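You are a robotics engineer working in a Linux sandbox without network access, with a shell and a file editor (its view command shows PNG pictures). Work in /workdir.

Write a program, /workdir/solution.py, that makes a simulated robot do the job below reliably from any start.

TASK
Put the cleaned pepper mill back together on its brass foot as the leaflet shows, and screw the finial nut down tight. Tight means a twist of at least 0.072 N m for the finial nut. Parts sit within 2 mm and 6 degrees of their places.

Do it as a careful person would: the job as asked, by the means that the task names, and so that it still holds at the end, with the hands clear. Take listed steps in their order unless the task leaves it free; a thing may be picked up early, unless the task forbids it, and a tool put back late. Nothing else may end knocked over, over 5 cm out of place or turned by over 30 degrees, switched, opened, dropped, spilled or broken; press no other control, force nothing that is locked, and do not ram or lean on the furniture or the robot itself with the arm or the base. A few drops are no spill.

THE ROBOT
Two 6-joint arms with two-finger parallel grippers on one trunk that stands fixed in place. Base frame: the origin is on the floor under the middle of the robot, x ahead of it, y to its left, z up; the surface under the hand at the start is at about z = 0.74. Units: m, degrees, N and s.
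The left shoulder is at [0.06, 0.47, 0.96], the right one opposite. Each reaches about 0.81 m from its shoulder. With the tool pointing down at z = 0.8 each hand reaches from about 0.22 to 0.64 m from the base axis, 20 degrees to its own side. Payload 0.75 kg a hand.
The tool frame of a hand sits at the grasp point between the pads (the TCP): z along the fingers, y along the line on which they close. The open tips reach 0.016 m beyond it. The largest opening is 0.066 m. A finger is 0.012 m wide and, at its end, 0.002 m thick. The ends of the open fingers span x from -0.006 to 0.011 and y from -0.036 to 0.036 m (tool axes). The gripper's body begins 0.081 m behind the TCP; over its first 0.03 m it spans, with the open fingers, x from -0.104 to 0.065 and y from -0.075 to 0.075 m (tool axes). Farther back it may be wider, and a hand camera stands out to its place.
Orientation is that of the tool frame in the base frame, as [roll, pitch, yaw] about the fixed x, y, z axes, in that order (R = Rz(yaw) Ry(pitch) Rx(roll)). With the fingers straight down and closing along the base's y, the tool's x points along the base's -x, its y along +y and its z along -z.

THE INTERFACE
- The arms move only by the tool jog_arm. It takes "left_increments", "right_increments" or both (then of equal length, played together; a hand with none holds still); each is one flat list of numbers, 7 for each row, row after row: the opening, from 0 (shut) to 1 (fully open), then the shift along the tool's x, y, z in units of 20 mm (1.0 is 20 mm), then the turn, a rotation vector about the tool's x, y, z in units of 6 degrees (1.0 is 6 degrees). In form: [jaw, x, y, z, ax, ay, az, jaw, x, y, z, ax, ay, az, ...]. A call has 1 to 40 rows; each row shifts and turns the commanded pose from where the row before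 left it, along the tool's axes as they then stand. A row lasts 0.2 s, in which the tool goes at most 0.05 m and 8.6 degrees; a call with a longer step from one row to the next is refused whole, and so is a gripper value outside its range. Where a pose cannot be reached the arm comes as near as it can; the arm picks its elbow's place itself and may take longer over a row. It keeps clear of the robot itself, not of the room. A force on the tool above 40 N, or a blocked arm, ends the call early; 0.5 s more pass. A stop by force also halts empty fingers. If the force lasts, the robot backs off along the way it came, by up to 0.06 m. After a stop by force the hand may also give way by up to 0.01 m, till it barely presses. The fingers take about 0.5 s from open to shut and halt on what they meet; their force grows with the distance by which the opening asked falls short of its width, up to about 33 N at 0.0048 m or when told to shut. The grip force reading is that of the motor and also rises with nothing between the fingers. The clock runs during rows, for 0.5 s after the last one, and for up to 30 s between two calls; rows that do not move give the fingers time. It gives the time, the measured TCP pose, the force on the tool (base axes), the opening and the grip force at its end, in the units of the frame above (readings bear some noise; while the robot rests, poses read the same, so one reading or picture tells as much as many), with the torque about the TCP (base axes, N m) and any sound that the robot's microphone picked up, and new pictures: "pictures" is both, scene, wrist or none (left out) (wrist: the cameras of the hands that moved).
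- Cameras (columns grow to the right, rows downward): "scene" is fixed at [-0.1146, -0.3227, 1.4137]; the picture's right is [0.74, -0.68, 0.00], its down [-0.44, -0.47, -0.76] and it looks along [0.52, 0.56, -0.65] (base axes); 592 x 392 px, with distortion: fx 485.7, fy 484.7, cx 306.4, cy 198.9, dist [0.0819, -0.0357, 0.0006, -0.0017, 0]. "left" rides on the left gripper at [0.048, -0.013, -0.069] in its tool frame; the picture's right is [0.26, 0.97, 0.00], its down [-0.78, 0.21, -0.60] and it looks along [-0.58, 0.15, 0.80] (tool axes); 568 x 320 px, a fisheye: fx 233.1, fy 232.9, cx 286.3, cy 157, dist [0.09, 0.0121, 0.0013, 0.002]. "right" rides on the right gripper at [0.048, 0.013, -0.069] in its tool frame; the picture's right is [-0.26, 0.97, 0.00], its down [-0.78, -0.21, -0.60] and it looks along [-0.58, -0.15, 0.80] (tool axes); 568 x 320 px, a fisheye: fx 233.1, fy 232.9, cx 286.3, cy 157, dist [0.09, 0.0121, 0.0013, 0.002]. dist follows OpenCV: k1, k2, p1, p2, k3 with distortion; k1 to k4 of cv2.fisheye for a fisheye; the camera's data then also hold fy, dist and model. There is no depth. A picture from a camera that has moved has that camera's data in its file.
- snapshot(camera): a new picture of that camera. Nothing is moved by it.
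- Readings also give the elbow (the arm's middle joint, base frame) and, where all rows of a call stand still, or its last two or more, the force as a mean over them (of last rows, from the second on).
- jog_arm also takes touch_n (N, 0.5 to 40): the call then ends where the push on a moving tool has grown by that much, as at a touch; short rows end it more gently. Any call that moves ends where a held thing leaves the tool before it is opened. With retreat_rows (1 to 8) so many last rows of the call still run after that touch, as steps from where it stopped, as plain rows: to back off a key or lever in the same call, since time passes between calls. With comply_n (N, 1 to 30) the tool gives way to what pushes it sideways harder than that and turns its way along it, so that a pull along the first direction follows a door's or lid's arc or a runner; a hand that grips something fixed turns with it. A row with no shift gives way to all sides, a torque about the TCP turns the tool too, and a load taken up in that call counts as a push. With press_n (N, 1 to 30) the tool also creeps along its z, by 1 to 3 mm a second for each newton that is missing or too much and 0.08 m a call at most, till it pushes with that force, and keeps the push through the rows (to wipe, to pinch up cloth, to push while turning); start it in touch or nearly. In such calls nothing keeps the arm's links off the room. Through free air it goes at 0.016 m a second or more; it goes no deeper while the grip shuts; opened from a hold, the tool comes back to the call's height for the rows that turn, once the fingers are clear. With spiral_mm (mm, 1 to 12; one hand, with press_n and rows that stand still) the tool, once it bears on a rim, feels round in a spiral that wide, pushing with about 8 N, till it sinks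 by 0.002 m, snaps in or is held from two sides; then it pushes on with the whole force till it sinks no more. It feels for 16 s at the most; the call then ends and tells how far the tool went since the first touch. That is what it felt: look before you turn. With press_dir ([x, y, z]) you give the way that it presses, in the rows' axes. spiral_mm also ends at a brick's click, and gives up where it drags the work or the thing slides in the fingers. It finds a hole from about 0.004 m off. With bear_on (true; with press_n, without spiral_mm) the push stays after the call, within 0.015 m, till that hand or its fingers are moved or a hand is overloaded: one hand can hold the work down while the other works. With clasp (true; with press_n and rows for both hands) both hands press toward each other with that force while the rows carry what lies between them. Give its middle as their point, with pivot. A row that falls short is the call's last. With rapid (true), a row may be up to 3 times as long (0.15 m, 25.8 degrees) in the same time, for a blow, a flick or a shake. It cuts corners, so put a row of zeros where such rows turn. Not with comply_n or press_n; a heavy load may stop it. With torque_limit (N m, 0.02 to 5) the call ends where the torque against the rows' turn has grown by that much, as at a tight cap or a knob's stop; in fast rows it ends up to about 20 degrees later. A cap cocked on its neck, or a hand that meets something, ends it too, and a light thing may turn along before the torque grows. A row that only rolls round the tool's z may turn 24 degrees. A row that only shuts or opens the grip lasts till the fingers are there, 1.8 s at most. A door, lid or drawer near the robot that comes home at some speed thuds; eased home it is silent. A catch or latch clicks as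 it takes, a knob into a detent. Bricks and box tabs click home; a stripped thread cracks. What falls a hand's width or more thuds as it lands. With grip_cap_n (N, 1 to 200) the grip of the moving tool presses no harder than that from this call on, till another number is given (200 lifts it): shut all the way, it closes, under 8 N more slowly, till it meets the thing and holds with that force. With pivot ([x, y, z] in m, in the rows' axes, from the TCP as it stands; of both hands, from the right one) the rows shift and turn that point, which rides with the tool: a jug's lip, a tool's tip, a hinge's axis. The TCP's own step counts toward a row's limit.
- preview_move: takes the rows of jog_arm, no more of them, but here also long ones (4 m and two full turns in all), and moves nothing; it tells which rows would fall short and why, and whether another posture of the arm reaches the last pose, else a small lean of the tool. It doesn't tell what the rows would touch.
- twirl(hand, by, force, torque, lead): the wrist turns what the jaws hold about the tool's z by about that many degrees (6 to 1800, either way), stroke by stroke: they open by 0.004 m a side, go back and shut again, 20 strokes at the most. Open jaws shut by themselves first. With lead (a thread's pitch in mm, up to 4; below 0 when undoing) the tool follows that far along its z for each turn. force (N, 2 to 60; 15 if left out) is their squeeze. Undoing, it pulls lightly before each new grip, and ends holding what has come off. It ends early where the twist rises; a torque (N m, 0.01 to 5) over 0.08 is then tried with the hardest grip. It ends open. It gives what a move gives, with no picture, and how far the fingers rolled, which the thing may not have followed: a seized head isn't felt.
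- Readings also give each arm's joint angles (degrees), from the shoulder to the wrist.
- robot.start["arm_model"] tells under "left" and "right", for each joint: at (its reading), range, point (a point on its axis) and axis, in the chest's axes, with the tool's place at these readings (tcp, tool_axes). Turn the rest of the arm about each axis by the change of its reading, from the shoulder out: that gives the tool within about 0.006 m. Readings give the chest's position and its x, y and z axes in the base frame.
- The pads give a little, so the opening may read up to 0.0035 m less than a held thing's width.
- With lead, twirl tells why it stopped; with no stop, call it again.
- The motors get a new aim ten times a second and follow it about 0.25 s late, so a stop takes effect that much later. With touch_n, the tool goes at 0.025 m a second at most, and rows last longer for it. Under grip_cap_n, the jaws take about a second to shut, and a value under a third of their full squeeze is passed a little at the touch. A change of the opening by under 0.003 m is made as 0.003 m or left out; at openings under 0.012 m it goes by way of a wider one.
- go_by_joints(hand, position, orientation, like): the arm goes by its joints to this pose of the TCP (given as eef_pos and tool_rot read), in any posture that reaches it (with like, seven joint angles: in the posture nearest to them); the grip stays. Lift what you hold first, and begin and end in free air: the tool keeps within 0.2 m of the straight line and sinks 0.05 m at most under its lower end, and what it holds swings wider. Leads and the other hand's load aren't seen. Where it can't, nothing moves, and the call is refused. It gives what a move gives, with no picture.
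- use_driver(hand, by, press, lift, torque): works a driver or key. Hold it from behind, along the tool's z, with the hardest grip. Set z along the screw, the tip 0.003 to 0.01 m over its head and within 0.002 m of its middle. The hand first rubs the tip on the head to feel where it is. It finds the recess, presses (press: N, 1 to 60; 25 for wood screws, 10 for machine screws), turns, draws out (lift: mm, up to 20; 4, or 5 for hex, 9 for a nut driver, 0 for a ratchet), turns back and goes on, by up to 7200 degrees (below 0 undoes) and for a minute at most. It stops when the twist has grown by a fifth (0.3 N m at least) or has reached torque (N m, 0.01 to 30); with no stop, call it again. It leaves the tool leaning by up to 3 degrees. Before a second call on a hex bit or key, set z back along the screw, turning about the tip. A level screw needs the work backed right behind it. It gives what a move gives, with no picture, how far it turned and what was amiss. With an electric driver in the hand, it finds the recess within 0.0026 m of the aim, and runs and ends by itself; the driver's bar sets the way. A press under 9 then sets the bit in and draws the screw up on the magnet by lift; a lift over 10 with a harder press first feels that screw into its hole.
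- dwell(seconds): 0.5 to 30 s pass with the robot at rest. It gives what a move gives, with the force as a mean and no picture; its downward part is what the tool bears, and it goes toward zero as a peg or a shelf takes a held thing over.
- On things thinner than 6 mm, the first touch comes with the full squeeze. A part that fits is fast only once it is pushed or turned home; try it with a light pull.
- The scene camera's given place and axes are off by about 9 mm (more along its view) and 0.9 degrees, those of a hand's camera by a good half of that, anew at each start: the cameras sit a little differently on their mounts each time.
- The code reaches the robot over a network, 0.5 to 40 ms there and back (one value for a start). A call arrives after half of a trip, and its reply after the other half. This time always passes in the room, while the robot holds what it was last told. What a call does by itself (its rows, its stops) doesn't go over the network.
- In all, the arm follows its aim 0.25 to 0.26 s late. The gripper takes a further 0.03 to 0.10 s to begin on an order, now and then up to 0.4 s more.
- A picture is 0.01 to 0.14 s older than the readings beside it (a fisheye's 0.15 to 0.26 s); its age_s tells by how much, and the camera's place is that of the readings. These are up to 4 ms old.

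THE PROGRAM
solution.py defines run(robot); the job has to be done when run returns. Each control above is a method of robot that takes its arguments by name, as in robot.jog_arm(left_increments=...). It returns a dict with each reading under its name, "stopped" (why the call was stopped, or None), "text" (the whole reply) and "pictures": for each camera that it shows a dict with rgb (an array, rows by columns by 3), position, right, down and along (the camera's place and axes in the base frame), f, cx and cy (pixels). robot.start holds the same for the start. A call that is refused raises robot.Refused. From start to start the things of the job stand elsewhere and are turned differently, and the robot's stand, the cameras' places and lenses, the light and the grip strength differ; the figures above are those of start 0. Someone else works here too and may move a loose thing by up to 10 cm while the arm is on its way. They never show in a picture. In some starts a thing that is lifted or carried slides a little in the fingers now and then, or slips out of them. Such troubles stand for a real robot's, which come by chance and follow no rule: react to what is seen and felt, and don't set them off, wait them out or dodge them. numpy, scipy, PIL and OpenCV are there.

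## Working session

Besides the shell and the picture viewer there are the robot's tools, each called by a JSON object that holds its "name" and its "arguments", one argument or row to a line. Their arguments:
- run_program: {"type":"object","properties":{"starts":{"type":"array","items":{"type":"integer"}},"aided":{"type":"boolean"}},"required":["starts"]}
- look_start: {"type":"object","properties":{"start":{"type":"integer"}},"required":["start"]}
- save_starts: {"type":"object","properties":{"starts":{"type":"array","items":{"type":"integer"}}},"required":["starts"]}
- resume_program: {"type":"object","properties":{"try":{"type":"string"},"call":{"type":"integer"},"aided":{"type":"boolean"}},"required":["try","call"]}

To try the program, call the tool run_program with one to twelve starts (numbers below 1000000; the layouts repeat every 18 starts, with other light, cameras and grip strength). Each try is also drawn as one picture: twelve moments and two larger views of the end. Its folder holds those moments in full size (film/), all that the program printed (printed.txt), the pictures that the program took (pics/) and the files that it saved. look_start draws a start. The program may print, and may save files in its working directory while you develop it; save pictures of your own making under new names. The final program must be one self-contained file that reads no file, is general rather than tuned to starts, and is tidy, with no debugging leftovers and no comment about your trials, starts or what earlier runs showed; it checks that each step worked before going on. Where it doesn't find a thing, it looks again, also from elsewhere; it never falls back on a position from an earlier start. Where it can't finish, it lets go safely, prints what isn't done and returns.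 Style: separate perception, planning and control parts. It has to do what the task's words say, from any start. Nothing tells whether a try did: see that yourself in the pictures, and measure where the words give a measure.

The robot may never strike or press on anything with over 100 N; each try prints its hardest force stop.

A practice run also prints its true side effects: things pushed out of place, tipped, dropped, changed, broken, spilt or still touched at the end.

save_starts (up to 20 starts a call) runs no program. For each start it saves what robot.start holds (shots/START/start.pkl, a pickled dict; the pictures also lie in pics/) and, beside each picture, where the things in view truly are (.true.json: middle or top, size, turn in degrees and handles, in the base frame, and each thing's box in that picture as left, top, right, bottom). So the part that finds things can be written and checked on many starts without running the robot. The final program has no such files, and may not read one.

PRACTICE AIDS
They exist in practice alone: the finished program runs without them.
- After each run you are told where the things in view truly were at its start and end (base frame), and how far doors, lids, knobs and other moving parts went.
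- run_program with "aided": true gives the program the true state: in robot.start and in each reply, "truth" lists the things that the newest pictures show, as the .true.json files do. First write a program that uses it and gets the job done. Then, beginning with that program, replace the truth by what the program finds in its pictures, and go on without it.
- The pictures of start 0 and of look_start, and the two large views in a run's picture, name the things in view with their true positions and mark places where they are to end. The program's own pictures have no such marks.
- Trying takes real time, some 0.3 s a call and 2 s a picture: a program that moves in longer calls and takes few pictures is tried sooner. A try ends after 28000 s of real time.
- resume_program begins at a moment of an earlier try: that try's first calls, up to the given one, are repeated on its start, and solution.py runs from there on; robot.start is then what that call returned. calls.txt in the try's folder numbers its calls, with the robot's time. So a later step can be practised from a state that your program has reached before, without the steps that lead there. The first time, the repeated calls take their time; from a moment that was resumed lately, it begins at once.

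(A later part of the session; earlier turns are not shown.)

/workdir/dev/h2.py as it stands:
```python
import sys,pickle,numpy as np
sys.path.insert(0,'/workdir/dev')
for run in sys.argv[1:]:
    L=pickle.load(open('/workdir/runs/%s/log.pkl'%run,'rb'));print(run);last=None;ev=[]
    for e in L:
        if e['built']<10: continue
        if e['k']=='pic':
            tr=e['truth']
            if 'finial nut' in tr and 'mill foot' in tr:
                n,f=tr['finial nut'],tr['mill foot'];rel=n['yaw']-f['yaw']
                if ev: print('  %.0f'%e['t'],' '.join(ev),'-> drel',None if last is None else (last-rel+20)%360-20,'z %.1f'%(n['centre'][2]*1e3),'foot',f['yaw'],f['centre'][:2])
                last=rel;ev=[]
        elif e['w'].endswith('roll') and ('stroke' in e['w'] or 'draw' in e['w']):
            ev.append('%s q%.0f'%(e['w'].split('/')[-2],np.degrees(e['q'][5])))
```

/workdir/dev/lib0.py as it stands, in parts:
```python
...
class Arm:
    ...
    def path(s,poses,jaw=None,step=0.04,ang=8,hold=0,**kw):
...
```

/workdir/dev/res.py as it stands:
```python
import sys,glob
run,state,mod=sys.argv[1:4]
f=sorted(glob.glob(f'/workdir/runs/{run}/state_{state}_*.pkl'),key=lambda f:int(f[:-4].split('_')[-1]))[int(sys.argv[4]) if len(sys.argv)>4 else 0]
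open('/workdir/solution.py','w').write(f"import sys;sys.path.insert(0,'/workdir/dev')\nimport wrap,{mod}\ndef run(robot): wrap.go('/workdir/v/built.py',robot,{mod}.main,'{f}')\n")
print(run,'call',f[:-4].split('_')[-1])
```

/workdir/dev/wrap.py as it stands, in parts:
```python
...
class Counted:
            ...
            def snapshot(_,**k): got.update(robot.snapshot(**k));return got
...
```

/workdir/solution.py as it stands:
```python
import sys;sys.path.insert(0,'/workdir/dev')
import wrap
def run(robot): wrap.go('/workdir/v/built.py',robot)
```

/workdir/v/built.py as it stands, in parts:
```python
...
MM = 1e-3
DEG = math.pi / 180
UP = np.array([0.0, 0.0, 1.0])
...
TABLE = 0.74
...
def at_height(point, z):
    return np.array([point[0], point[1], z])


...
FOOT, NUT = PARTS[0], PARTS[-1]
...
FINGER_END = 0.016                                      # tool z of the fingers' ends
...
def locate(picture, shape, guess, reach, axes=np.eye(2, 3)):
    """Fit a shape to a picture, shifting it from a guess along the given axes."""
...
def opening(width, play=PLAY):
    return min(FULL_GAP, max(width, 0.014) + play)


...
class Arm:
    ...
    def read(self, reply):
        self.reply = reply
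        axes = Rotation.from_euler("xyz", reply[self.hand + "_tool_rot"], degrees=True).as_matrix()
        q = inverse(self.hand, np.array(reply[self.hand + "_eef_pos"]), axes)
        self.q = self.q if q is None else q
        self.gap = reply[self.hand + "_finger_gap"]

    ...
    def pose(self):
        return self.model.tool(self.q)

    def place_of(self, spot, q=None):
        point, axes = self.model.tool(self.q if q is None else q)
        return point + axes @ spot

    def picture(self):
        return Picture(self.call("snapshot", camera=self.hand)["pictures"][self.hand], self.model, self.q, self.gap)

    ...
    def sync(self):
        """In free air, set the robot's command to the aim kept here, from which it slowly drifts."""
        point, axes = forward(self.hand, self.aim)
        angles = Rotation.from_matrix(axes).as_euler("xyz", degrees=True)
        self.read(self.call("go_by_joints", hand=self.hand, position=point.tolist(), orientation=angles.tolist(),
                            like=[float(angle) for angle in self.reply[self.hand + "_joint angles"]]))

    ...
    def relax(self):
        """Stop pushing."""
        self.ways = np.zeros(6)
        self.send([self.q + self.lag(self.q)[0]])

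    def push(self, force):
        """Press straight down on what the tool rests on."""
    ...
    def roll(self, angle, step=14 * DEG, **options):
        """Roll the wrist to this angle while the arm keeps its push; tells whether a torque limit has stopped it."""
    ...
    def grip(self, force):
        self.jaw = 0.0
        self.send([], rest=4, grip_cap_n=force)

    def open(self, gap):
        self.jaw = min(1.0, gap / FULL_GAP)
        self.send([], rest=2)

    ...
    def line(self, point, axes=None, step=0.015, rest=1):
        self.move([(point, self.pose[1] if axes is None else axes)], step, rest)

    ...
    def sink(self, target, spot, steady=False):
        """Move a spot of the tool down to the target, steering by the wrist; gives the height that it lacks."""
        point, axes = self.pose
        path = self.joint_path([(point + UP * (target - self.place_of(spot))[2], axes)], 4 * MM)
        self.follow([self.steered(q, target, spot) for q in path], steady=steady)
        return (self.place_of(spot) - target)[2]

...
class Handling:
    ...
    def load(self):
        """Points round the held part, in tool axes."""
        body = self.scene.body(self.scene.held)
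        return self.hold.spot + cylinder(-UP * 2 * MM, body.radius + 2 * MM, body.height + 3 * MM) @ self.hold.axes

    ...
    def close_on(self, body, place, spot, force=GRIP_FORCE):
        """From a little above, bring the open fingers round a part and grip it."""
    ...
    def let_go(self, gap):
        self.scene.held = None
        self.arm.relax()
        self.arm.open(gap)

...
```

```bash
cd /workdir && python dev/h2.py 061_start66 061_start65 058_start56; grep -n "pull\|turns" runs/061_start66/trace.txt; ls runs/061_start66/*.pkl
```

```text
061_start66
  640 stroke q-160 -> drel 322.0 z 877.0 foot 89.0 [0.437, 0.183]
  673 stroke q-160 -> drel 321.0 z 877.0 foot 89.0 [0.437, 0.183]
  699 stroke q-160 -> drel 319.0 z 876.0 foot 88.0 [0.437, 0.183]
  728 stroke q-160 -> drel 318.0 z 875.0 foot 88.0 [0.437, 0.183]
  753 stroke q-159 -> drel 320.0 z 875.0 foot 88.0 [0.437, 0.184]
  778 stroke q-160 -> drel 320.0 z 874.0 foot 88.0 [0.437, 0.184]
  801 stroke q-103 -> drel 263.0 z 873.0 foot 88.0 [0.437, 0.184]
  833 twist q112 -> drel 35.0 z 873.0 foot 87.0 [0.437, 0.184]
  862 twist q112 -> drel 20.0 z 873.0 foot 83.0 [0.436, 0.183]
  892 twist q113 -> drel 12.0 z 873.0 foot 75.0 [0.435, 0.184]
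  923 twist q113 -> drel 1.0 z 873.0 foot 72.0 [0.434, 0.184]
  956 twist q137 twist q114 -> drel 3.0 z 873.0 foot 67.0 [0.432, 0.184]
  990 twist q150 twist q114 -> drel 7.0 z 873.0 foot 51.0 [0.43, 0.186]
  1020 twist q113 -> drel 2.0 z 873.0 foot 48.0 [0.429, 0.186]
  1050 twist q114 -> drel 1.0 z 873.0 foot 42.0 [0.427, 0.186]
  1082 twist q114 -> drel 3.0 z 873.0 foot 37.0 [0.425, 0.186]
061_start65
  700 stroke q-160 -> drel 314.0 z 877.0 foot -45.0 [0.293, 0.022]
  736 stroke q-160 -> drel 318.0 z 877.0 foot -45.0 [0.293, 0.022]
  760 stroke q-160 -> drel 313.0 z 876.0 foot -45.0 [0.292, 0.022]
  784 stroke q-160 -> drel 320.0 z 875.0 foot -45.0 [0.292, 0.023]
  808 stroke q-160 -> drel 317.0 z 875.0 foot -46.0 [0.292, 0.023]
  833 stroke q-159 -> drel 318.0 z 874.0 foot -46.0 [0.292, 0.023]
  860 stroke q-159 -> drel 286.0 z 873.0 foot -64.0 [0.292, 0.024]
  888 twist q108 -> drel 48.0 z 873.0 foot -67.0 [0.292, 0.024]
  919 twist q149 twist q109 -> drel 34.0 z 873.0 foot -69.0 [0.292, 0.024]
  951 twist q150 twist q110 -> drel 14.0 z 873.0 foot -92.0 [0.292, 0.025]
  983 twist q148 twist q109 -> drel 7.0 z 873.0 foot -116.0 [0.291, 0.025]
  1014 twist q152 twist q110 -> drel 7.0 z 873.0 foot -149.0 [0.289, 0.025]
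  1049 twist q150 twist q110 -> drel 6.0 z 873.0 foot -176.0 [0.289, 0.026]
058_start56
  712 stroke q-159 -> drel 316.0 z 877.0 foot 112.0 [0.49, 0.21]
  748 stroke q-160 -> drel 311.0 z 877.0 foot 111.0 [0.489, 0.21]
  772 stroke q-160 -> drel 309.0 z 876.0 foot 110.0 [0.489, 0.21]
  796 stroke q-160 -> drel 314.0 z 875.0 foot 109.0 [0.488, 0.211]
  820 stroke q-160 -> drel 311.0 z 875.0 foot 108.0 [0.487, 0.211]
  846 stroke q-160 -> drel 310.0 z 874.0 foot 108.0 [0.486, 0.211]
  872 stroke q-160 -> drel 311.0 z 873.0 foot 107.0 [0.486, 0.211]
  886 stroke q117 -> drel 19.0 z 873.0 foot 93.0 [0.485, 0.211]
  916 twist q102 -> drel 41.0 z 873.0 foot 90.0 [0.486, 0.212]
  946 twist q102 -> drel 31.0 z 873.0 foot 72.0 [0.486, 0.215]
  975 twist q128 twist q103 -> drel 5.0 z 873.0 foot 33.0 [0.489, 0.221]
  1006 twist q101 -> drel 5.0 z 873.0 foot 0.0 [0.491, 0.224]
  1035 twist q101 -> drel 6.0 z 873.0 foot -30.0 [0.491, 0.224]
  1064 twist q101 -> drel 5.0 z 873.0 foot -60.0 [0.492, 0.228]
  1091 twist q100 -> drel 4.0 z 873.0 foot -92.0 [0.493, 0.23]
  1119 twist q100 -> drel 4.0 z 873.0 foot -125.0 [0.492, 0.233]
  1147 twist q99 -> drel 5.0 z 873.0 foot -156.0 [0.492, 0.234]
  1177 twist q100 -> drel 4.0 z 873.0 foot 172.0 [0.493, 0.236]
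  1216 twist q102 twist q100 -> drel 5.0 z 873.0 foot 143.0 [0.492, 0.234]
34:628 # turns 0.89 False [440.8 182.3 869.8]
36:664 # turns 1.78 False [441.  182.1 873.4]
37:690 # turns 2.67 False [440.1 182.7 871.2]
38:718 # turns 3.56 False [440.6 182.3 869.3]
39:744 # turns 4.45 False [440.1 182.8 870.5]
40:768 # turns 5.34 False [440.6 182.6 869.3]
41:792 # turns 6.08 True [440.2 182.5 869.4]
42:828 # pull [False] 0.7460564908357242 20.299999999999997
43:855 # pull [False, False] 0.5347090982894185 20.299999999999997
44:886 # pull [False, False, False] 1.0009211793220183 19.5
45:917 # pull [False, False, False, False] 0.48689843327689486 17.4
46:944 # pull [False, False, False, False, True] 23.801437181253682 19.5
47:974 # pull [False, False, False, False, True, True] 37.504308110093774 20.5
48:1014 # pull [False, False, False, False, True, True, False] 0.3512122963688175 17.7
49:1044 # pull [False, False, False, False, True, True, False, False] 0.5463498872776932 17.7
50:1072 # pull [False, False, False, False, True, True, False, False, False] 0.4171138327025183 17.7
runs/061_start66/log.pkl
runs/061_start66/state_fit10_443.pkl
runs/061_start66/state_fit1_46.pkl
runs/061_start66/state_fit2_87.pkl
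runs/061_start66/state_fit3_150.pkl
runs/061_start66/state_fit4_185.pkl
runs/061_start66/state_fit5_219.pkl
runs/061_start66/state_fit6_259.pkl
runs/061_start66/state_fit7_302.pkl
runs/061_start66/state_fit8_370.pkl
runs/061_start66/state_fit9_409.pkl
runs/061_start66/state_place_foot1_46.pkl
runs/061_start66/state_tighten11_476.pkl
```

```bash
cd /workdir && cat > dev/k1.py <<'E'
import sys,pickle,numpy as np
np.set_printoptions(precision=2,suppress=True,linewidth=220)
sys.path.insert(0,'/workdir/dev')
for run in sys.argv[1:]:
    L=pickle.load(open('/workdir/runs/%s/log.pkl'%run,'rb'));print(run)
    for e in L:
        if e['k']=='move' and ('draw' in e['w']):
            p,R=e['pose']
            print('%.0f %4d'%(e['t'],e['n']),'%-22s'%'/'.join(e['w'].split('/')[2:]),'tip',(p+R@[0,0,0.016])*1e3,'tilt',np.degrees(R[:2,2]).round(1),'q5 %.0f lag %.1f'%(np.degrees(e['q'][5]),np.degrees(e['aim'][5]-e['q'][5])),'gap %.1f'%(e['gap']*1e3),'f',np.array(e['f']),'tq',np.array(e['tq']))
E
python dev/k1.py 061_start66 061_start65
```

```text
061_start66
809  565 relax                  tip [440.   182.59 867.45] tilt [-0.2 -0.3] q5 161 lag 0.0 gap 21.1 f [-4.6  3.5 -3.3] tq [-0.06 -0.21  0.  ]
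810  566 open                   tip [439.9  182.26 867.46] tilt [-0.2 -0.4] q5 161 lag -0.0 gap 26.0 f [ 1.5 -1.9  0.3] tq [0.14 0.04 0.08]
812  567 sink                   tip [440.82 182.01 861.46] tilt [-0.  -0.5] q5 161 lag -0.1 gap 26.0 f [ 2.6 -1.4  7.4] tq [0.14 0.11 0.  ]
813  568 push                   tip [440.94 181.99 861.36] tilt [ 0.  -0.5] q5 161 lag 0.0 gap 26.0 f [ 3.4 -2.7  8.3] tq [0.04 0.12 0.08]
815  569 grip                   tip [440.86 181.88 862.27] tilt [ 0.1 -0.6] q5 161 lag 0.0 gap 20.8 f [ 2.6 -1.6  8.8] tq [0.02 0.1  0.01]
816  570 twist/push             tip [440.98 181.99 862.27] tilt [ 0.2 -0.6] q5 161 lag -0.1 gap 20.8 f [ 0.7 -0.5 20.3] tq [0.12 0.1  0.06]
828  571 twist/roll             tip [440.45 182.04 862.08] tilt [-0.  -0.8] q5 112 lag -0.7 gap 20.3 f [ 6.  -4.8 21.8] tq [-0.01  0.34  0.33]
838  581 relax                  tip [439.92 182.74 869.5 ] tilt [0.1 0.6] q5 162 lag 0.1 gap 21.1 f [-4.6  3.5 -3. ] tq [ 0.02 -0.27 -0.03]
839  582 open                   tip [439.82 182.3  869.51] tilt [0.1 0.4] q5 162 lag 0.1 gap 26.0 f [ 1.3 -0.7 -0.4] tq [0.15 0.05 0.08]
841  583 sink                   tip [440.78 183.11 861.39] tilt [0.4 0.7] q5 162 lag 0.0 gap 26.0 f [ 3.7 -2.4 10.1] tq [0.11 0.2  0.  ]
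842  584 push                   tip [440.66 183.1  861.39] tilt [0.3 0.6] q5 162 lag 0.1 gap 26.0 f [ 4.5 -3.3  9.1] tq [0.   0.17 0.  ]
844  585 grip                   tip [440.6  182.56 862.21] tilt [0.4 0.4] q5 162 lag 0.1 gap 20.8 f [ 3.6 -2.4 11.1] tq [-0.02  0.2   0.06]
845  586 twist/push             tip [440.6  182.66 862.11] tilt [0.4 0.4] q5 162 lag 0.0 gap 20.8 f [ 4.2 -5.2 21. ] tq [0.05 0.15 0.02]
855  587 twist/roll             tip [438.28 179.06 862.06] tilt [0.4 0.2] q5 112 lag -0.5 gap 20.3 f [-0.2 -2.2 18.7] tq [-0.19  0.08  0.23]
868  599 relax                  tip [439.11 182.3  867.89] tilt [0.1 0.9] q5 162 lag 0.0 gap 20.5 f [-5.6  3.6 -3.8] tq [ 0.   -0.21  0.03]
870  600 open                   tip [439.01 181.76 867.8 ] tilt [0.1 0.7] q5 162 lag 0.0 gap 25.5 f [ 0.1 -1.7 -0.3] tq [0.16 0.04 0.08]
871  601 sink                   tip [439.91 181.29 861.21] tilt [0.2 0.6] q5 162 lag 0.1 gap 25.7 f [ 3.4 -3.   8.6] tq [ 0.17  0.12 -0.01]
873  602 push                   tip [439.81 181.39 861.21] tilt [0.2 0.6] q5 162 lag 0.0 gap 25.7 f [ 0.4 -0.5  8.8] tq [ 0.06  0.14 -0.01]
874  603 grip                   tip [440.05 181.16 862.12] tilt [0.3 0.5] q5 162 lag 0.0 gap 20.3 f [-1.3  0.9 11.3] tq [-0.07  0.05 -0.01]
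876  604 twist/push             tip [440.15 181.26 862.02] tilt [0.3 0.5] q5 162 lag 0.0 gap 20.3 f [ 5.4 -2.9 21.2] tq [0.08 0.15 0.08]
886  605 twist/roll             tip [436.58 177.12 861.67] tilt [0.1 0.4] q5 113 lag -1.0 gap 19.5 f [ 0.1 -2.8 21.4] tq [-0.19 -0.05  0.3 ]
899  617 relax                  tip [438.36 182.65 868.07] tilt [0.8 1.4] q5 163 lag -0.0 gap 21.3 f [-2.   2.7 -2.5] tq [-0.23  0.05 -0.1 ]
900  618 open                   tip [439.34 182.2  868.08] tilt [1.1 1.2] q5 163 lag -0.0 gap 26.3 f [ 1.5 -0.4 -0.6] tq [-0.11 -0.06 -0.05]
902  619 sink                   tip [439.23 182.03 861.19] tilt [1.1 1.2] q5 163 lag 0.2 gap 26.5 f [ 0.8 -1.3  7.5] tq [ 0.1   0.18 -0.18]
903  620 push                   tip [439.23 181.93 861.09] tilt [1.1 1.2] q5 163 lag -0.0 gap 26.3 f [ 4.2 -3.4 10.7] tq [ 0.05  0.18 -0.01]
904  621 grip                   tip [439.27 181.5  862.1 ] tilt [1.2 1. ] q5 163 lag 0.0 gap 21.1 f [ 3.1 -2.8 11.5] tq [-0.04  0.31  0.04]
906  622 twist/push             tip [439.37 181.6  862.  ] tilt [1.2 1. ] q5 163 lag 0.0 gap 21.1 f [-0.3 -0.4 19.7] tq [0.01 0.14 0.06]
917  623 twist/roll             tip [434.82 174.04 861.61] tilt [1.1 0.6] q5 113 lag -0.5 gap 17.4 f [ 0.8 -5.9 20.1] tq [-0.01  0.03  0.18]
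930  635 relax                  tip [435.33 180.64 867.49] tilt [0.  1.5] q5 163 lag 0.0 gap 20.8 f [-5.1  3.2 -3.8] tq [-0.11 -0.2   0.03]
931  636 open                   tip [435.97 180.2  867.4 ] tilt [0.1 1.4] q5 163 lag -0.0 gap 26.0 f [ 1.4 -0.9  0.7] tq [0.07 0.07 0.03]
933  637 sink                   tip [437.21 179.64 861.3 ] tilt [0.3 1.2] q5 163 lag 0.0 gap 26.0 f [ 3.3 -1.4  8.2] tq [0.09 0.08 0.06]
934  638 push                   tip [437.33 179.75 861.2 ] tilt [0.4 1.3] q5 163 lag -0.1 gap 26.0 f [ 3.2 -2.3  8.4] tq [0.09 0.01 0.05]
936  639 grip                   tip [437.99 180.34 862.5 ] tilt [0.6 1.2] q5 163 lag -0.1 gap 20.5 f [ 4.3 -2.2 10.2] tq [-0.09  0.26  0.02]
937  640 twist/push             tip [438.3  180.54 862.3 ] tilt [0.6 1.2] q5 163 lag 0.0 gap 20.5 f [ 6.1 -5.  19.8] tq [0.04 0.23 0.02]
944  641 twist/roll             tip [435.76 176.71 861.76] tilt [0.5 0.8] q5 137 lag 0.0 gap 19.5 f [ 2.5 -1.4  2.3] tq [ 0.15 -0.11 -0.13]
946  642 twist/push             tip [435.85 176.94 861.75] tilt [0.4 0.9] q5 137 lag -0.2 gap 19.5 f [ 0.8 -1.2 23.2] tq [ 0.18  0.04 -0.02]
951  643 twist/roll             tip [432.78 173.86 861.2 ] tilt [0.2 0.7] q5 114 lag -1.2 gap 16.9 f [-0.4 -1.6 22.1] tq [-0.1   0.03  0.22]
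963  655 relax                  tip [432.72 182.41 869.37] tilt [-0.4  1.7] q5 163 lag 0.0 gap 20.5 f [-3.3  3.2 -3.9] tq [-0.09 -0.19 -0.03]
965  656 open                   tip [432.94 181.98 869.28] tilt [-0.3  1.7] q5 163 lag 0.0 gap 25.7 f [ 1.4 -1.5 -0.1] tq [0.12 0.04 0.02]
966  657 sink                   tip [433.57 181.6  861.78] tilt [-0.1  1.5] q5 163 lag -0.0 gap 25.5 f [-0.9  1.1  8.3] tq [0.16 0.11 0.04]
968  658 push                   tip [433.67 181.7  861.68] tilt [-0.1  1.5] q5 163 lag 0.0 gap 25.5 f [ 4.1 -2.7  9.9] tq [0.12 0.04 0.09]
969  659 grip                   tip [435.04 182.69 862.28] tilt [0.1 1.4] q5 163 lag 0.1 gap 20.3 f [ 2.9 -1.   8.9] tq [-0.09  0.21  0.  ]
971  660 twist/push             tip [435.28 182.88 862.18] tilt [0.2 1.4] q5 163 lag -0.0 gap 20.3 f [ 4.9 -4.5 21.6] tq [0.04 0.29 0.  ]
974  661 twist/roll             tip [434.32 181.17 861.91] tilt [-0.  1.] q5 150 lag 0.0 gap 20.5 f [ 1.9 -1.1  1.3] tq [ 0.06  0.01 -0.15]
976  662 twist/push             tip [434.44 181.48 861.91] tilt [0.  1.1] q5 151 lag -0.4 gap 20.5 f [ 1.  -0.6 20.6] tq [ 0.07  0.04 -0.14]
984  663 twist/roll             tip [432.16 179.75 861.63] tilt [-0.2  1. ] q5 114 lag -1.5 gap 19.8 f [ 1.3 -3.  23.2] tq [-0.01  0.01  0.44]
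996  674 relax                  tip [433.53 184.42 869.69] tilt [0.3 1. ] q5 163 lag -0.0 gap 21.3 f [-5.7  3.7 -4. ] tq [-0.01 -0.26  0.03]
997  675 open                   tip [433.53 184.12 869.69] tilt [0.3 1. ] q5 163 lag -0.1 gap 26.3 f [ 0.7 -0.6 -0.3] tq [0.14 0.03 0.08]
999  676 sink                   tip [434.03 183.74 861.4 ] tilt [0.3 0.9] q5 163 lag 0.0 gap 26.3 f [-1.1  0.4  6.3] tq [0.11 0.07 0.01]
1000  677 push                   tip [434.13 183.74 861.1 ] tilt [0.3 0.9] q5 163 lag 0.0 gap 26.5 f [ 4.2 -3.6 10.4] tq [0.03 0.22 0.06]
1002  678 grip                   tip [434.38 183.42 861.91] tilt [0.5 0.8] q5 163 lag -0.1 gap 21.1 f [ 2.9 -2.4 10.2] tq [0.03 0.26 0.02]
1003  679 twist/push             tip [434.29 183.62 861.91] tilt [0.5 0.8] q5 163 lag 0.1 gap 21.1 f [-3.5  3.  17.6] tq [-0.18 -0.07  0.  ]
1014  680 twist/roll             tip [429.83 176.41 861.62] tilt [0.3 0.2] q5 113 lag -0.4 gap 17.7 f [ 0.1 -3.6 20.3] tq [ 0.04 -0.05  0.21]
1026  692 relax                  tip [431.84 184.71 868.64] tilt [0.6 2.1] q5 164 lag -0.1 gap 21.1 f [-4.7  3.9 -2.8] tq [-0.01 -0.21  0.04]
1028  693 open                   tip [431.76 184.15 868.46] tilt [0.6 1.9] q5 163 lag -0.1 gap 26.0 f [ 1.2 -1.5  0.1] tq [0.18 0.01 0.02]
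1029  694 sink                   tip [431.95 183.88 861.06] tilt [0.6 1.8] q5 164 lag 0.3 gap 26.3 f [ 1.6 -1.9  8. ] tq [0.13 0.11 0.02]
1031  695 push                   tip [431.95 183.87 860.96] tilt [0.6 1.8] q5 164 lag -0.0 gap 26.3 f [ 2.5 -2.2  9.3] tq [0.02 0.08 0.03]
1032  696 grip                   tip [432.82 183.72 862.18] tilt [0.8 1.6] q5 163 lag 0.1 gap 20.8 f [ 1.9 -1.   9.5] tq [-0.08  0.21  0.02]
1034  697 twist/push             tip [433.01 183.82 862.07] tilt [0.8 1.6] q5 163 lag -0.1 gap 20.8 f [ 0.5  0.6 21. ] tq [-0.02  0.16  0.07]
1044  698 twist/roll             tip [428.4  176.67 861.78] tilt [0.8 1.2] q5 114 lag -0.5 gap 17.7 f [ 0.6 -4.6 20.5] tq [-0.02  0.    0.24]
1056  710 relax                  tip [430.54 184.2  869.67] tilt [0.5 1.7] q5 163 lag 0.0 gap 20.8 f [-0.1 -0.2 -2.8] tq [ 0.   -0.17  0.04]
1057  711 open                   tip [430.2  184.1  869.77] tilt [0.4 1.7] q5 163 lag -0.1 gap 25.7 f [-1.3  0.2 -1.3] tq [-0.04 -0.15  0.03]
1058  712 sink                   tip [430.7  183.92 861.08] tilt [0.4 1.7] q5 163 lag 0.4 gap 26.0 f [ 2.6 -3.1  8.4] tq [0.05 0.19 0.01]
1060  713 push                   tip [430.8  184.03 861.07] tilt [0.4 1.7] q5 163 lag 0.0 gap 26.0 f [ 3.9 -4.  10. ] tq [0.02 0.18 0.03]
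1062  714 grip                   tip [431.26 184.41 862.08] tilt [0.6 1.6] q5 163 lag -0.0 gap 20.3 f [ 0.7 -0.8 11. ] tq [-0.04  0.26  0.04]
1063  715 twist/push             tip [431.38 184.49 862.08] tilt [0.7 1.5] q5 163 lag 0.0 gap 20.3 f [-2.5  1.8 20.9] tq [-0.2  -0.03  0.07]
1072  716 twist/roll             tip [427.04 177.33 861.88] tilt [0.6 1. ] q5 114 lag -0.4 gap 17.7 f [-0.4 -4.  21.3] tq [ 0.01 -0.1   0.1 ]
061_start65
866  593 relax                  tip [288.03  24.64 869.12] tilt [-0.2 -0.5] q5 157 lag 0.0 gap 20.8 f [-2.5  4.9 -2.8] tq [-0.14 -0.13  0.  ]
867  594 open                   tip [287.92  24.87 869.13] tilt [-0.2 -0.4] q5 158 lag -0.0 gap 25.8 f [-3.5  5.3 -1.9] tq [-0.14 -0.05 -0.02]
868  595 sink                   tip [288.21  25.03 861.52] tilt [-0.1 -0.4] q5 158 lag -0.0 gap 26.0 f [-1.  -1.   8.4] tq [ 0.19  0.16 -0.04]
870  596 push                   tip [288.11  25.13 861.42] tilt [-0.  -0.4] q5 158 lag -0.0 gap 26.0 f [-2.5  3.7  7. ] tq [-0.06  0.05  0.04]
871  597 grip                   tip [287.92  24.79 862.41] tilt [-0.  -0.5] q5 158 lag -0.0 gap 20.3 f [-3.1  5.5  9.3] tq [-0.03  0.02  0.04]
873  598 twist/push             tip [287.83  24.87 862.2 ] tilt [-0.  -0.6] q5 158 lag 0.0 gap 20.3 f [-2.9  5.5 19.6] tq [-0.14  0.08  0.01]
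883  599 twist/roll             tip [287.55  25.   862.06] tilt [-0.2 -0.4] q5 108 lag -0.8 gap 20.3 f [-1.6  1.7 18.7] tq [-0.04  0.15  0.29]
894  610 relax                  tip [287.26  25.93 869.  ] tilt [0.4 0.8] q5 159 lag -0.0 gap 20.8 f [-3.   5.4 -3.1] tq [-0.24 -0.13  0.05]
895  611 open                   tip [287.6   25.62 869.27] tilt [0.5 0.7] q5 159 lag -0.0 gap 25.8 f [ 3.1 -6.7 -0.4] tq [0.1  0.14 0.09]
896  612 sink                   tip [287.05  23.94 861.6 ] tilt [0.3 0.4] q5 159 lag -0.0 gap 25.9 f [ 0.4 -3.1  7.5] tq [0.12 0.2  0.07]
898  613 push                   tip [287.15  23.94 861.5 ] tilt [0.3 0.4] q5 159 lag 0.0 gap 26.1 f [ 2.3 -5.4  9.7] tq [ 0.18  0.19 -0.01]
900  614 grip                   tip [287.26  23.98 862.28] tilt [0.3 0.2] q5 159 lag 0.1 gap 20.3 f [ 1.9 -3.8 10.2] tq [ 0.13  0.2  -0.03]
901  615 twist/push             tip [287.26  23.97 862.18] tilt [0.3 0.2] q5 159 lag 0.1 gap 20.2 f [-1.4  4.3 18.3] tq [-0.14  0.27  0.  ]
904  616 twist/roll             tip [287.2   23.46 862.26] tilt [0.4 0.1] q5 149 lag 0.0 gap 19.9 f [ 0.9 -0.8  0.3] tq [ 0.14  0.07 -0.2 ]
906  617 twist/push             tip [287.11  23.04 862.16] tilt [0.4 0. ] q5 149 lag -0.3 gap 19.9 f [ 0.4 -1.8 22.4] tq [ 0.05  0.48 -0.01]
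913  618 twist/roll             tip [285.78  23.08 861.94] tilt [-0.  0.] q5 109 lag -0.7 gap 20.0 f [ 0.1 -1.  21.6] tq [0.1  0.21 0.3 ]
927  632 relax                  tip [286.84  24.91 867.32] tilt [0.2 0.5] q5 159 lag -0.1 gap 20.8 f [ 1.4 -3.6 -0.1] tq [0.21 0.1  0.05]
928  633 open                   tip [286.32  26.05 867.49] tilt [-0.   0.7] q5 158 lag -0.0 gap 25.8 f [-3.9  8.3 -3. ] tq [-0.1  -0.07 -0.02]
929  634 sink                   tip [287.13  24.81 861.48] tilt [0.1 0.7] q5 158 lag -0.0 gap 26.1 f [ 1.2 -2.8 10.6] tq [ 0.26  0.19 -0.04]
931  635 push                   tip [286.97  25.   861.34] tilt [0.2 0.7] q5 159 lag -0.1 gap 26.1 f [ 1.1 -1.9  9.5] tq [ 0.08  0.2  -0.02]
932  636 grip                   tip [286.82  25.07 862.36] tilt [0.1 0.6] q5 158 lag 0.0 gap 20.4 f [-3.5  6.7  7.3] tq [-0.17  0.02  0.02]
934  637 twist/push             tip [286.83  24.97 862.16] tilt [0.1 0.6] q5 158 lag -0.0 gap 20.4 f [ 0.4 -1.3 19.8] tq [-0.14  0.28 -0.01]
936  638 twist/roll             tip [286.94  25.07 862.35] tilt [0.1 0.6] q5 150 lag 0.0 gap 19.9 f [ 1.4 -1.8  1.2] tq [ 0.11  0.02 -0.22]
938  639 twist/push             tip [286.85  24.88 862.06] tilt [0.1 0.6] q5 151 lag -0.4 gap 19.9 f [ 2.5 -3.6 24.2] tq [ 0.2   0.5  -0.15]
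945  640 twist/roll             tip [287.87  25.65 861.98] tilt [-0.   0.6] q5 110 lag -1.6 gap 20.0 f [ 3.1 -6.7 26. ] tq [0.32 0.35 0.41]
958  653 relax                  tip [287.56  27.11 867.31] tilt [0.1 0.2] q5 158 lag -0.0 gap 20.7 f [-4.4  9.6 -3.8] tq [-0.2  -0.14 -0.07]
960  654 open                   tip [288.11  26.5  867.38] tilt [0.2 0.1] q5 158 lag -0.1 gap 25.7 f [ 1.4 -1.6 -1.1] tq [ 0.09  0.07 -0.08]
961  655 sink                   tip [287.26  26.23 861.19] tilt [ 0.1 -0.2] q5 158 lag -0.1 gap 25.9 f [ 2.9 -4.8  8.7] tq [0.18 0.12 0.  ]
962  656 push                   tip [287.36  26.23 861.09] tilt [ 0.1 -0.2] q5 158 lag 0.0 gap 25.9 f [ 2.8 -6.8 10.9] tq [0.18 0.19 0.05]
964  657 grip                   tip [287.4   26.08 862.25] tilt [ 0.3 -0.4] q5 158 lag -0.0 gap 20.4 f [ 2.8 -5.9 12.6] tq [0.21 0.2  0.06]
966  658 twist/push             tip [287.41  26.05 862.14] tilt [ 0.3 -0.5] q5 158 lag 0.0 gap 20.4 f [-1.5  5.1 19.6] tq [-0.12  0.23 -0.04]
969  659 twist/roll             tip [287.55  25.2  862.42] tilt [ 0.3 -0.7] q5 148 lag 0.0 gap 19.9 f [ 2.5 -2.4 -0.3] tq [ 0.15  0.14 -0.19]
970  660 twist/push             tip [287.42  24.99 862.14] tilt [ 0.2 -0.7] q5 148 lag -0.3 gap 19.9 f [ 2.3 -3.9 23.6] tq [ 0.25  0.51 -0.1 ]
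978  661 twist/roll             tip [284.67  23.89 862.01] tilt [-0.1 -0.8] q5 109 lag -1.5 gap 20.1 f [-1.3 -0.1 23.1] tq [0.08 0.43 0.4 ]
989  672 relax                  tip [286.23  25.89 868.26] tilt [0.5 0.6] q5 159 lag 0.0 gap 20.5 f [-1.   3.5 -3.1] tq [-0.23 -0.05  0.01]
990  673 open                   tip [285.66  26.63 868.4 ] tilt [0.4 0.8] q5 159 lag 0.0 gap 25.5 f [-1.2  2.3 -1.8] tq [-0.11 -0.08 -0.01]
991  674 sink                   tip [285.99  26.1  861.26] tilt [0.5 0.5] q5 159 lag -0.1 gap 25.6 f [ 3.1 -6.1  9.5] tq [0.17 0.19 0.02]
993  675 push                   tip [285.99  26.   861.16] tilt [0.5 0.5] q5 159 lag -0.0 gap 25.7 f [ 1.9 -5.  10.9] tq [0.2  0.18 0.02]
994  676 grip                   tip [286.1   25.94 862.34] tilt [0.5 0.3] q5 159 lag 0.1 gap 20.1 f [ 1.9 -3.1 11. ] tq [ 0.19  0.38 -0.03]
996  677 twist/push             tip [286.09  26.04 862.24] tilt [0.5 0.3] q5 159 lag 0.0 gap 20.1 f [-2.6  6.3 18.2] tq [-0.21  0.3   0.  ]
998  678 twist/roll             tip [285.34  25.38 862.28] tilt [0.3 0.2] q5 152 lag 0.0 gap 19.9 f [ 0.1 -0.7 -0.2] tq [-0.01  0.06 -0.24]
1000  679 twist/push             tip [285.26  25.25 861.97] tilt [0.3 0.1] q5 152 lag -0.1 gap 19.9 f [-1.4  3.  21.4] tq [-0.01  0.39  0.03]
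1008  680 twist/roll             tip [283.48  25.32 862.23] tilt [0.1 0.1] q5 110 lag -1.6 gap 20.0 f [ 3.4 -9.1 25.8] tq [0.26 0.47 0.46]
1020  691 relax                  tip [283.59  27.86 869.83] tilt [0.3 1. ] q5 159 lag 0.0 gap 20.7 f [-3.4  9.8 -4.8] tq [-0.16 -0.07 -0.06]
1021  692 open                   tip [283.93  27.68 870.11] tilt [0.4 1. ] q5 159 lag -0.0 gap 25.7 f [-1.8  4.  -1.7] tq [ 0.09  0.13 -0.04]
1022  693 sink                   tip [283.77  26.43 861.35] tilt [0.2 0.8] q5 159 lag -0.0 gap 25.7 f [0.3 0.  5.9] tq [ 0.09  0.14 -0.04]
1024  694 push                   tip [283.78  26.21 861.04] tilt [0.2 0.7] q5 159 lag 0.0 gap 26.1 f [ 2.3 -3.9  9.5] tq [0.16 0.09 0.01]
1025  695 grip                   tip [284.14  25.46 862.2 ] tilt [0.3 0.5] q5 159 lag -0.0 gap 20.2 f [ 2.6 -4.6 10.9] tq [ 0.16  0.22 -0.04]
1027  696 twist/push             tip [284.09  25.4  862.04] tilt [0.2 0.7] q5 159 lag 0.1 gap 20.3 f [-3.5  6.9 20.1] tq [-0.16  0.27 -0.01]
1030  697 twist/roll             tip [283.83  24.64 861.92] tilt [0.2 0.4] q5 150 lag 0.0 gap 19.9 f [ 0.6 -1.4  0.3] tq [ 0.12  0.05 -0.19]
1031  698 twist/push             tip [283.74  24.32 861.72] tilt [0.2 0.4] q5 150 lag -0.4 gap 19.9 f [ 1.4 -1.5 24.3] tq [ 0.23  0.5  -0.15]
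1038  699 twist/roll             tip [283.04  24.74 861.87] tilt [-0.1  0.3] q5 110 lag -1.3 gap 20.2 f [ 2.3 -7.3 25.2] tq [0.37 0.23 0.41]
```

```bash
cd /workdir && cat > dev/k2.py <<'E'
import sys,pickle,numpy as np
np.set_printoptions(precision=2,suppress=True,linewidth=220)
sys.path.insert(0,'/workdir/dev')
L=pickle.load(open('/workdir/runs/061_start66/log.pkl','rb'))
for e in L:
    if 550<=e['n']<=566: print(e['n'],e['k'],e['w'],'%.0f'%e['t'],np.degrees(e['q']),np.degrees(e.get('aim',0)))
E
python dev/k2.py; sed -n 548,568p runs/061_start66/calls.txt; cat dev/n9.py | head -60; grep -l "torque" dev/*.py
```

```text
550 move tighten/stroke/push 784 [ 37.42  28.63  82.56  -1.17  69.49 160.63] [ 37.39  28.78  82.75  -1.06  69.53 160.56]
551 move tighten/stroke/roll 792 [  37.39   28.62   82.75   -1.06   69.31 -103.42] [  37.39   27.5    82.17   -1.06   69.31 -103.42]
552 move tighten/let_go/relax 793 [  37.39   28.62   82.75   -1.06   69.32 -103.22] [  37.39   27.5    82.17   -1.06   69.31 -103.42]
553 move tighten/let_go/open 794 [  37.36   28.65   82.7    -0.95   69.36 -103.29] [  37.39   27.5    82.17   -1.06   69.31 -103.42]
554 move tighten/roll 799 [ 37.4   28.69  82.62  -1.04  69.62 160.36] [ 37.39  27.5   82.17  -1.06  69.31 160.  ]
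556 move tighten/line 801 [ 37.45  27.94  81.88  -1.26  70.81 160.56] [ 37.39  26.12  80.92  -1.46  70.92 161.11]
557 pic tighten 801 [ 37.45  27.94  81.88  -1.26  70.81 160.56] 0.0
558 move tighten/close_on/sink 802 [ 37.37  28.36  82.56  -1.16  69.75 160.48] [ 37.39  28.02  82.35  -0.95  69.74 160.21]
559 move tighten/close_on/sink 803 [ 37.36  28.72  82.48  -1.17  69.47 160.47] [ 37.39  28.19  82.55  -0.72  69.31 160.13]
560 move tighten/close_on/trim 804 [ 37.38  28.76  82.76  -0.74  69.51 160.44] [ 37.39  28.19  82.55  -0.47  69.81 160.04]
561 move tighten/close_on/trim 805 [ 37.37  28.75  82.83  -1.04  69.35 160.34] [ 37.39  28.19  82.55  -1.11  69.07 160.82]
562 move tighten/close_on/trim 806 [ 37.38  28.8   82.89  -0.96  68.73 160.53] [ 37.39  28.19  82.55  -0.8   68.85 160.82]
563 move tighten/close_on/trim 806 [ 37.39  28.75  82.93  -0.96  69.07 160.74] [ 37.39  28.19  82.55  -0.8   69.16 160.82]
564 move tighten/close_on/grip 808 [ 37.36  28.76  82.92  -0.96  69.06 160.71] [ 37.39  28.19  82.55  -0.8   69.16 160.82]
565 move tighten/draw_tight/relax 809 [ 37.36  28.76  82.92  -0.96  69.06 160.71] [ 37.36  27.64  82.34  -0.96  69.06 160.71]
566 move tighten/draw_tight/open 810 [ 37.34  28.74  82.95  -0.83  68.99 160.74] [ 37.36  27.64  82.34  -0.96  69.06 160.71]
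548 780.4 s jog_arm
549 781.9 s jog_arm
550 783.5 s jog_arm
551 792.1 s jog_arm
552 793.0 s jog_arm
553 794.1 s jog_arm
554 798.7 s jog_arm
555 799.4 s go_by_joints
556 800.6 s jog_arm
557 800.6 s snapshot
558 801.8 s jog_arm
559 802.7 s jog_arm
560 803.6 s jog_arm
561 804.6 s jog_arm
562 805.5 s jog_arm
563 806.4 s jog_arm
564 808.0 s jog_arm
565 808.9 s jog_arm
566 810.3 s jog_arm
567 811.6 s jog_arm
568 813.1 s jog_arm
import numpy as np,math,sys
def main(G,job):
    Job=G['Job'];robot=job.arms['left'].robot;S={}
    job.felt=[];job.snug=False
    def state(tag):
        r=robot.snapshot(camera=job.arm.hand);tr={t['name']:t for t in r['truth']}
        n,ft=tr['finial nut'],tr['mill foot'];rel=n['yaw']-ft['yaw'];S.setdefault('rel',rel);S.setdefault('foot',ft['yaw'])
        print(tag,'gap %.1f'%(job.arm.gap*1e3),'spin',(S['foot']-ft['yaw']+20)%360-20,ft['centre'][:2],'A',(S['rel']-rel+20)%360-20,flush=True)
    d=Job.draw_tight
    def dt(s,spot):
        if not S: state('before g%.0f'%s.arm.reply[s.arm.hand+'_grip_force'])
        d(s,spot);state('after %s'%s.felt)
    Job.draw_tight=dt
    P=G['print'];G['print']=lambda *a:P(*a) if '#' not in a[0] else None
    job.insist(job.tighten)
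    job.felt=[];job.insist(job.tighten);job.felt=[];job.insist(job.tighten);job.park()
dev/dry.py
dev/ex2.py
dev/n1.py
dev/n2.py
dev/n4.py
dev/n5.py
dev/n6.py
dev/n7.py
dev/n8.py
dev/r1.py
dev/t5.py
dev/wrap.py
```

```bash
cd /workdir && python - <<'E'
import cv2,numpy as np
ims=[cv2.imread('/workdir/runs/060_start65/pics/%s_left.png'%n) for n in ('059','065','021','019')]
ims=[cv2.resize(i,None,fx=1.3,fy=1.3,interpolation=cv2.INTER_CUBIC) for i in ims]
cv2.imwrite('v/s65.png',np.vstack([np.hstack(ims[:2]),np.hstack(ims[2:])]))
E
```

```text
(no output)
```

View /workdir/v/s65.png

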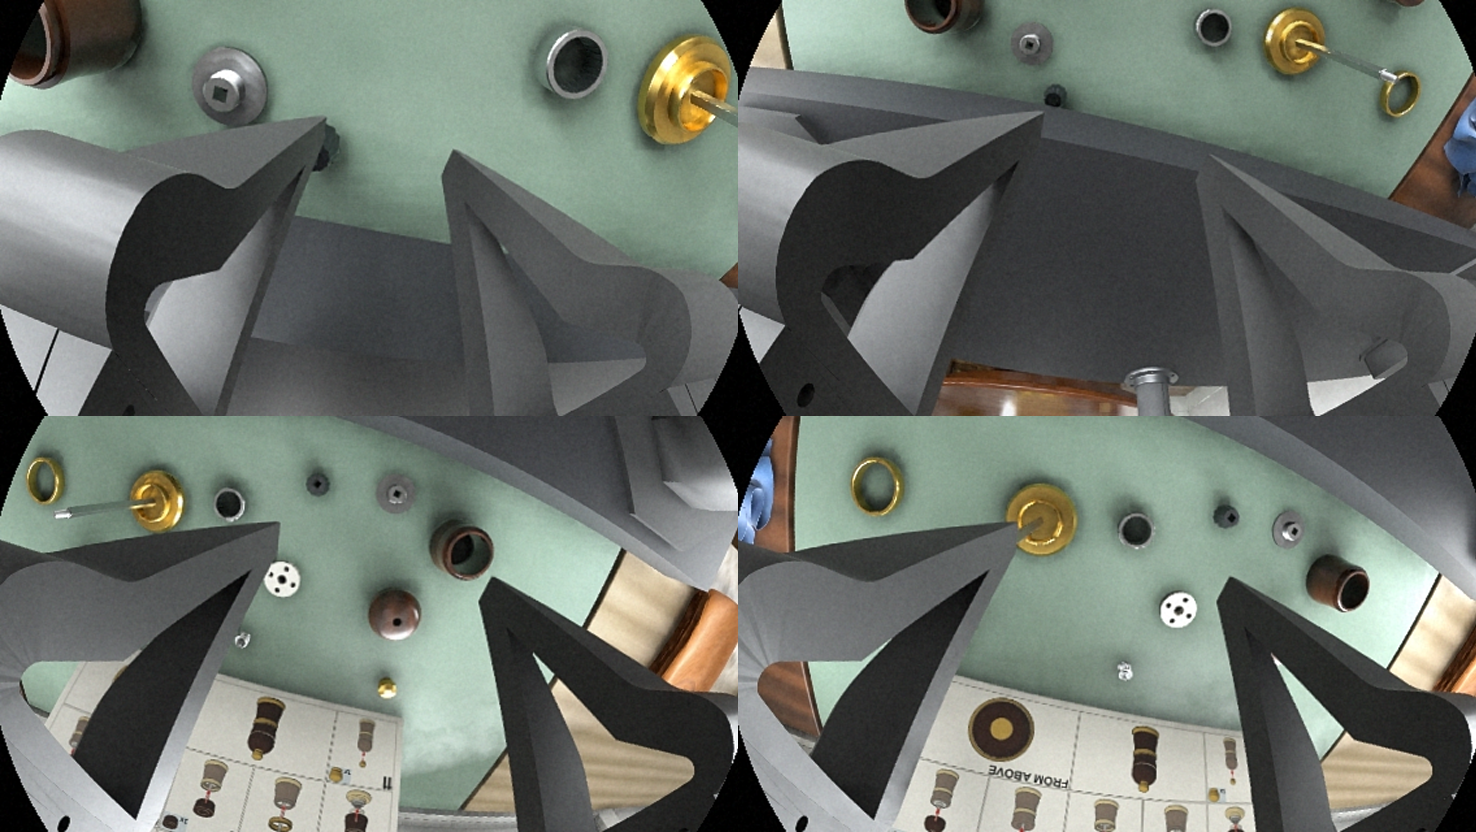

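```bash
cd /workdir && cat > dev/k3.py <<'E'
import numpy as np,math,sys,pickle
CFG=dict(x=0.7,pulls=4,steer=False,push=14,step=3,n=16,drag=True)
def setup(G,job):
    robot=job.arms['left'].robot;robot.n=555
    arm=job.arm=job.arms['left'];arm.read(robot.start);arm.aim=np.radians([37.39,27.5,82.17,-1.06,69.31,160.]);arm.ways=np.zeros(6)
    arm.jaw=G['opening'](G['NUT'].width)/G['FULL_GAP']
    job.turns=6.08;job.snug=True;job.felt=[]
    return robot,arm
def main(G,job):
    robot,arm=setup(G,job);globals().update({k:v for k,v in G.items() if k not in('main','print','__name__')})
    S={}
    def ang(r):
        tr={t['name']:t for t in r.get('truth',[])}
        if 'finial nut' not in tr or 'mill foot' not in tr: return '?'
        n,ft=tr['finial nut'],tr['mill foot'];rel=n['yaw']-ft['yaw'];S.setdefault('rel',rel);S.setdefault('foot',ft['yaw'])
        return 'A%d s%d'%((S['rel']-rel+20)%360-20,(S['foot']-ft['yaw']+20)%360-20)
    def tq(): return arm.reply['left_ft_torque'][2]
    spot=np.array([CFG['x']*MM,0,FINGER_END+NUT.grip[2]]);axes=arm.pose[1];place=arm.place_of([0.7*MM,0,FINGER_END+NUT.grip[2]])
    print(arm.reply['text'])
    for k in range(CFG['pulls']):
        place=at_height(place,TABLE+NUT.seat)
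        arm.line(place+UP*8*MM-axes@spot,axes,rest=2)
        fit=locate(arm.picture(),NUT.shape,place,6*MM)
        if k==0 and CFG['drag']:
            T=[]
            for i in range(8): arm.roll(arm.aim[5]-3*DEG,2*DEG);T.append(tq())
            print('free',T,np.mean(T[1:]).round(3));arm.roll(160*DEG);arm.sync()
        job.close_on(NUT,fit.place,spot,job.HARDEST_GRIP)
        arm.relax();arm.open(NUT.width+5*MM)
        arm.sink(at_height(arm.place_of(spot),TABLE+NUT.seat-NUT.grip[2]-4*MM),spot)
        if k<2 and CFG['drag']:
            arm.push(CFG['push']);T=[]
            for i in range(9): arm.roll(arm.aim[5]-3*DEG,2*DEG);T.append(tq())
            print('drag',T,np.mean(T[2:]).round(3),ang(arm.reply),'fz',arm.reply['left_ft_force'][2])
        arm.push(3);arm.grip(job.HARDEST_GRIP);print('grip',arm.reply['left_grip_force'],arm.gap,ang(robot.snapshot(camera='left')))
        arm.push(CFG['push']);p0=arm.place_of(spot);q0=arm.q.copy();out=[]
        for i in range(CFG['n']):
            arm.roll(arm.aim[5]-CFG['step']*DEG,2*DEG)
            d=arm.pose[1].T@(arm.place_of(spot)-p0)*1e3
            out.append('%.2f/%.1f %s (%.1f,%.1f,g%.1f)'%(tq(),np.degrees(arm.q[5]-arm.aim[5]),ang(arm.reply),d[0],d[1],arm.gap*1e3))
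        print(' | '.join(out));print('end',ang(robot.snapshot(camera='left')),flush=True)
        place=arm.place_of(spot);job.let_go(opening(NUT.width));arm.roll(160*DEG);arm.sync()
E
python dev/res.py 061_start66 tighten11 k3
```

```text
061_start66 call 476
```

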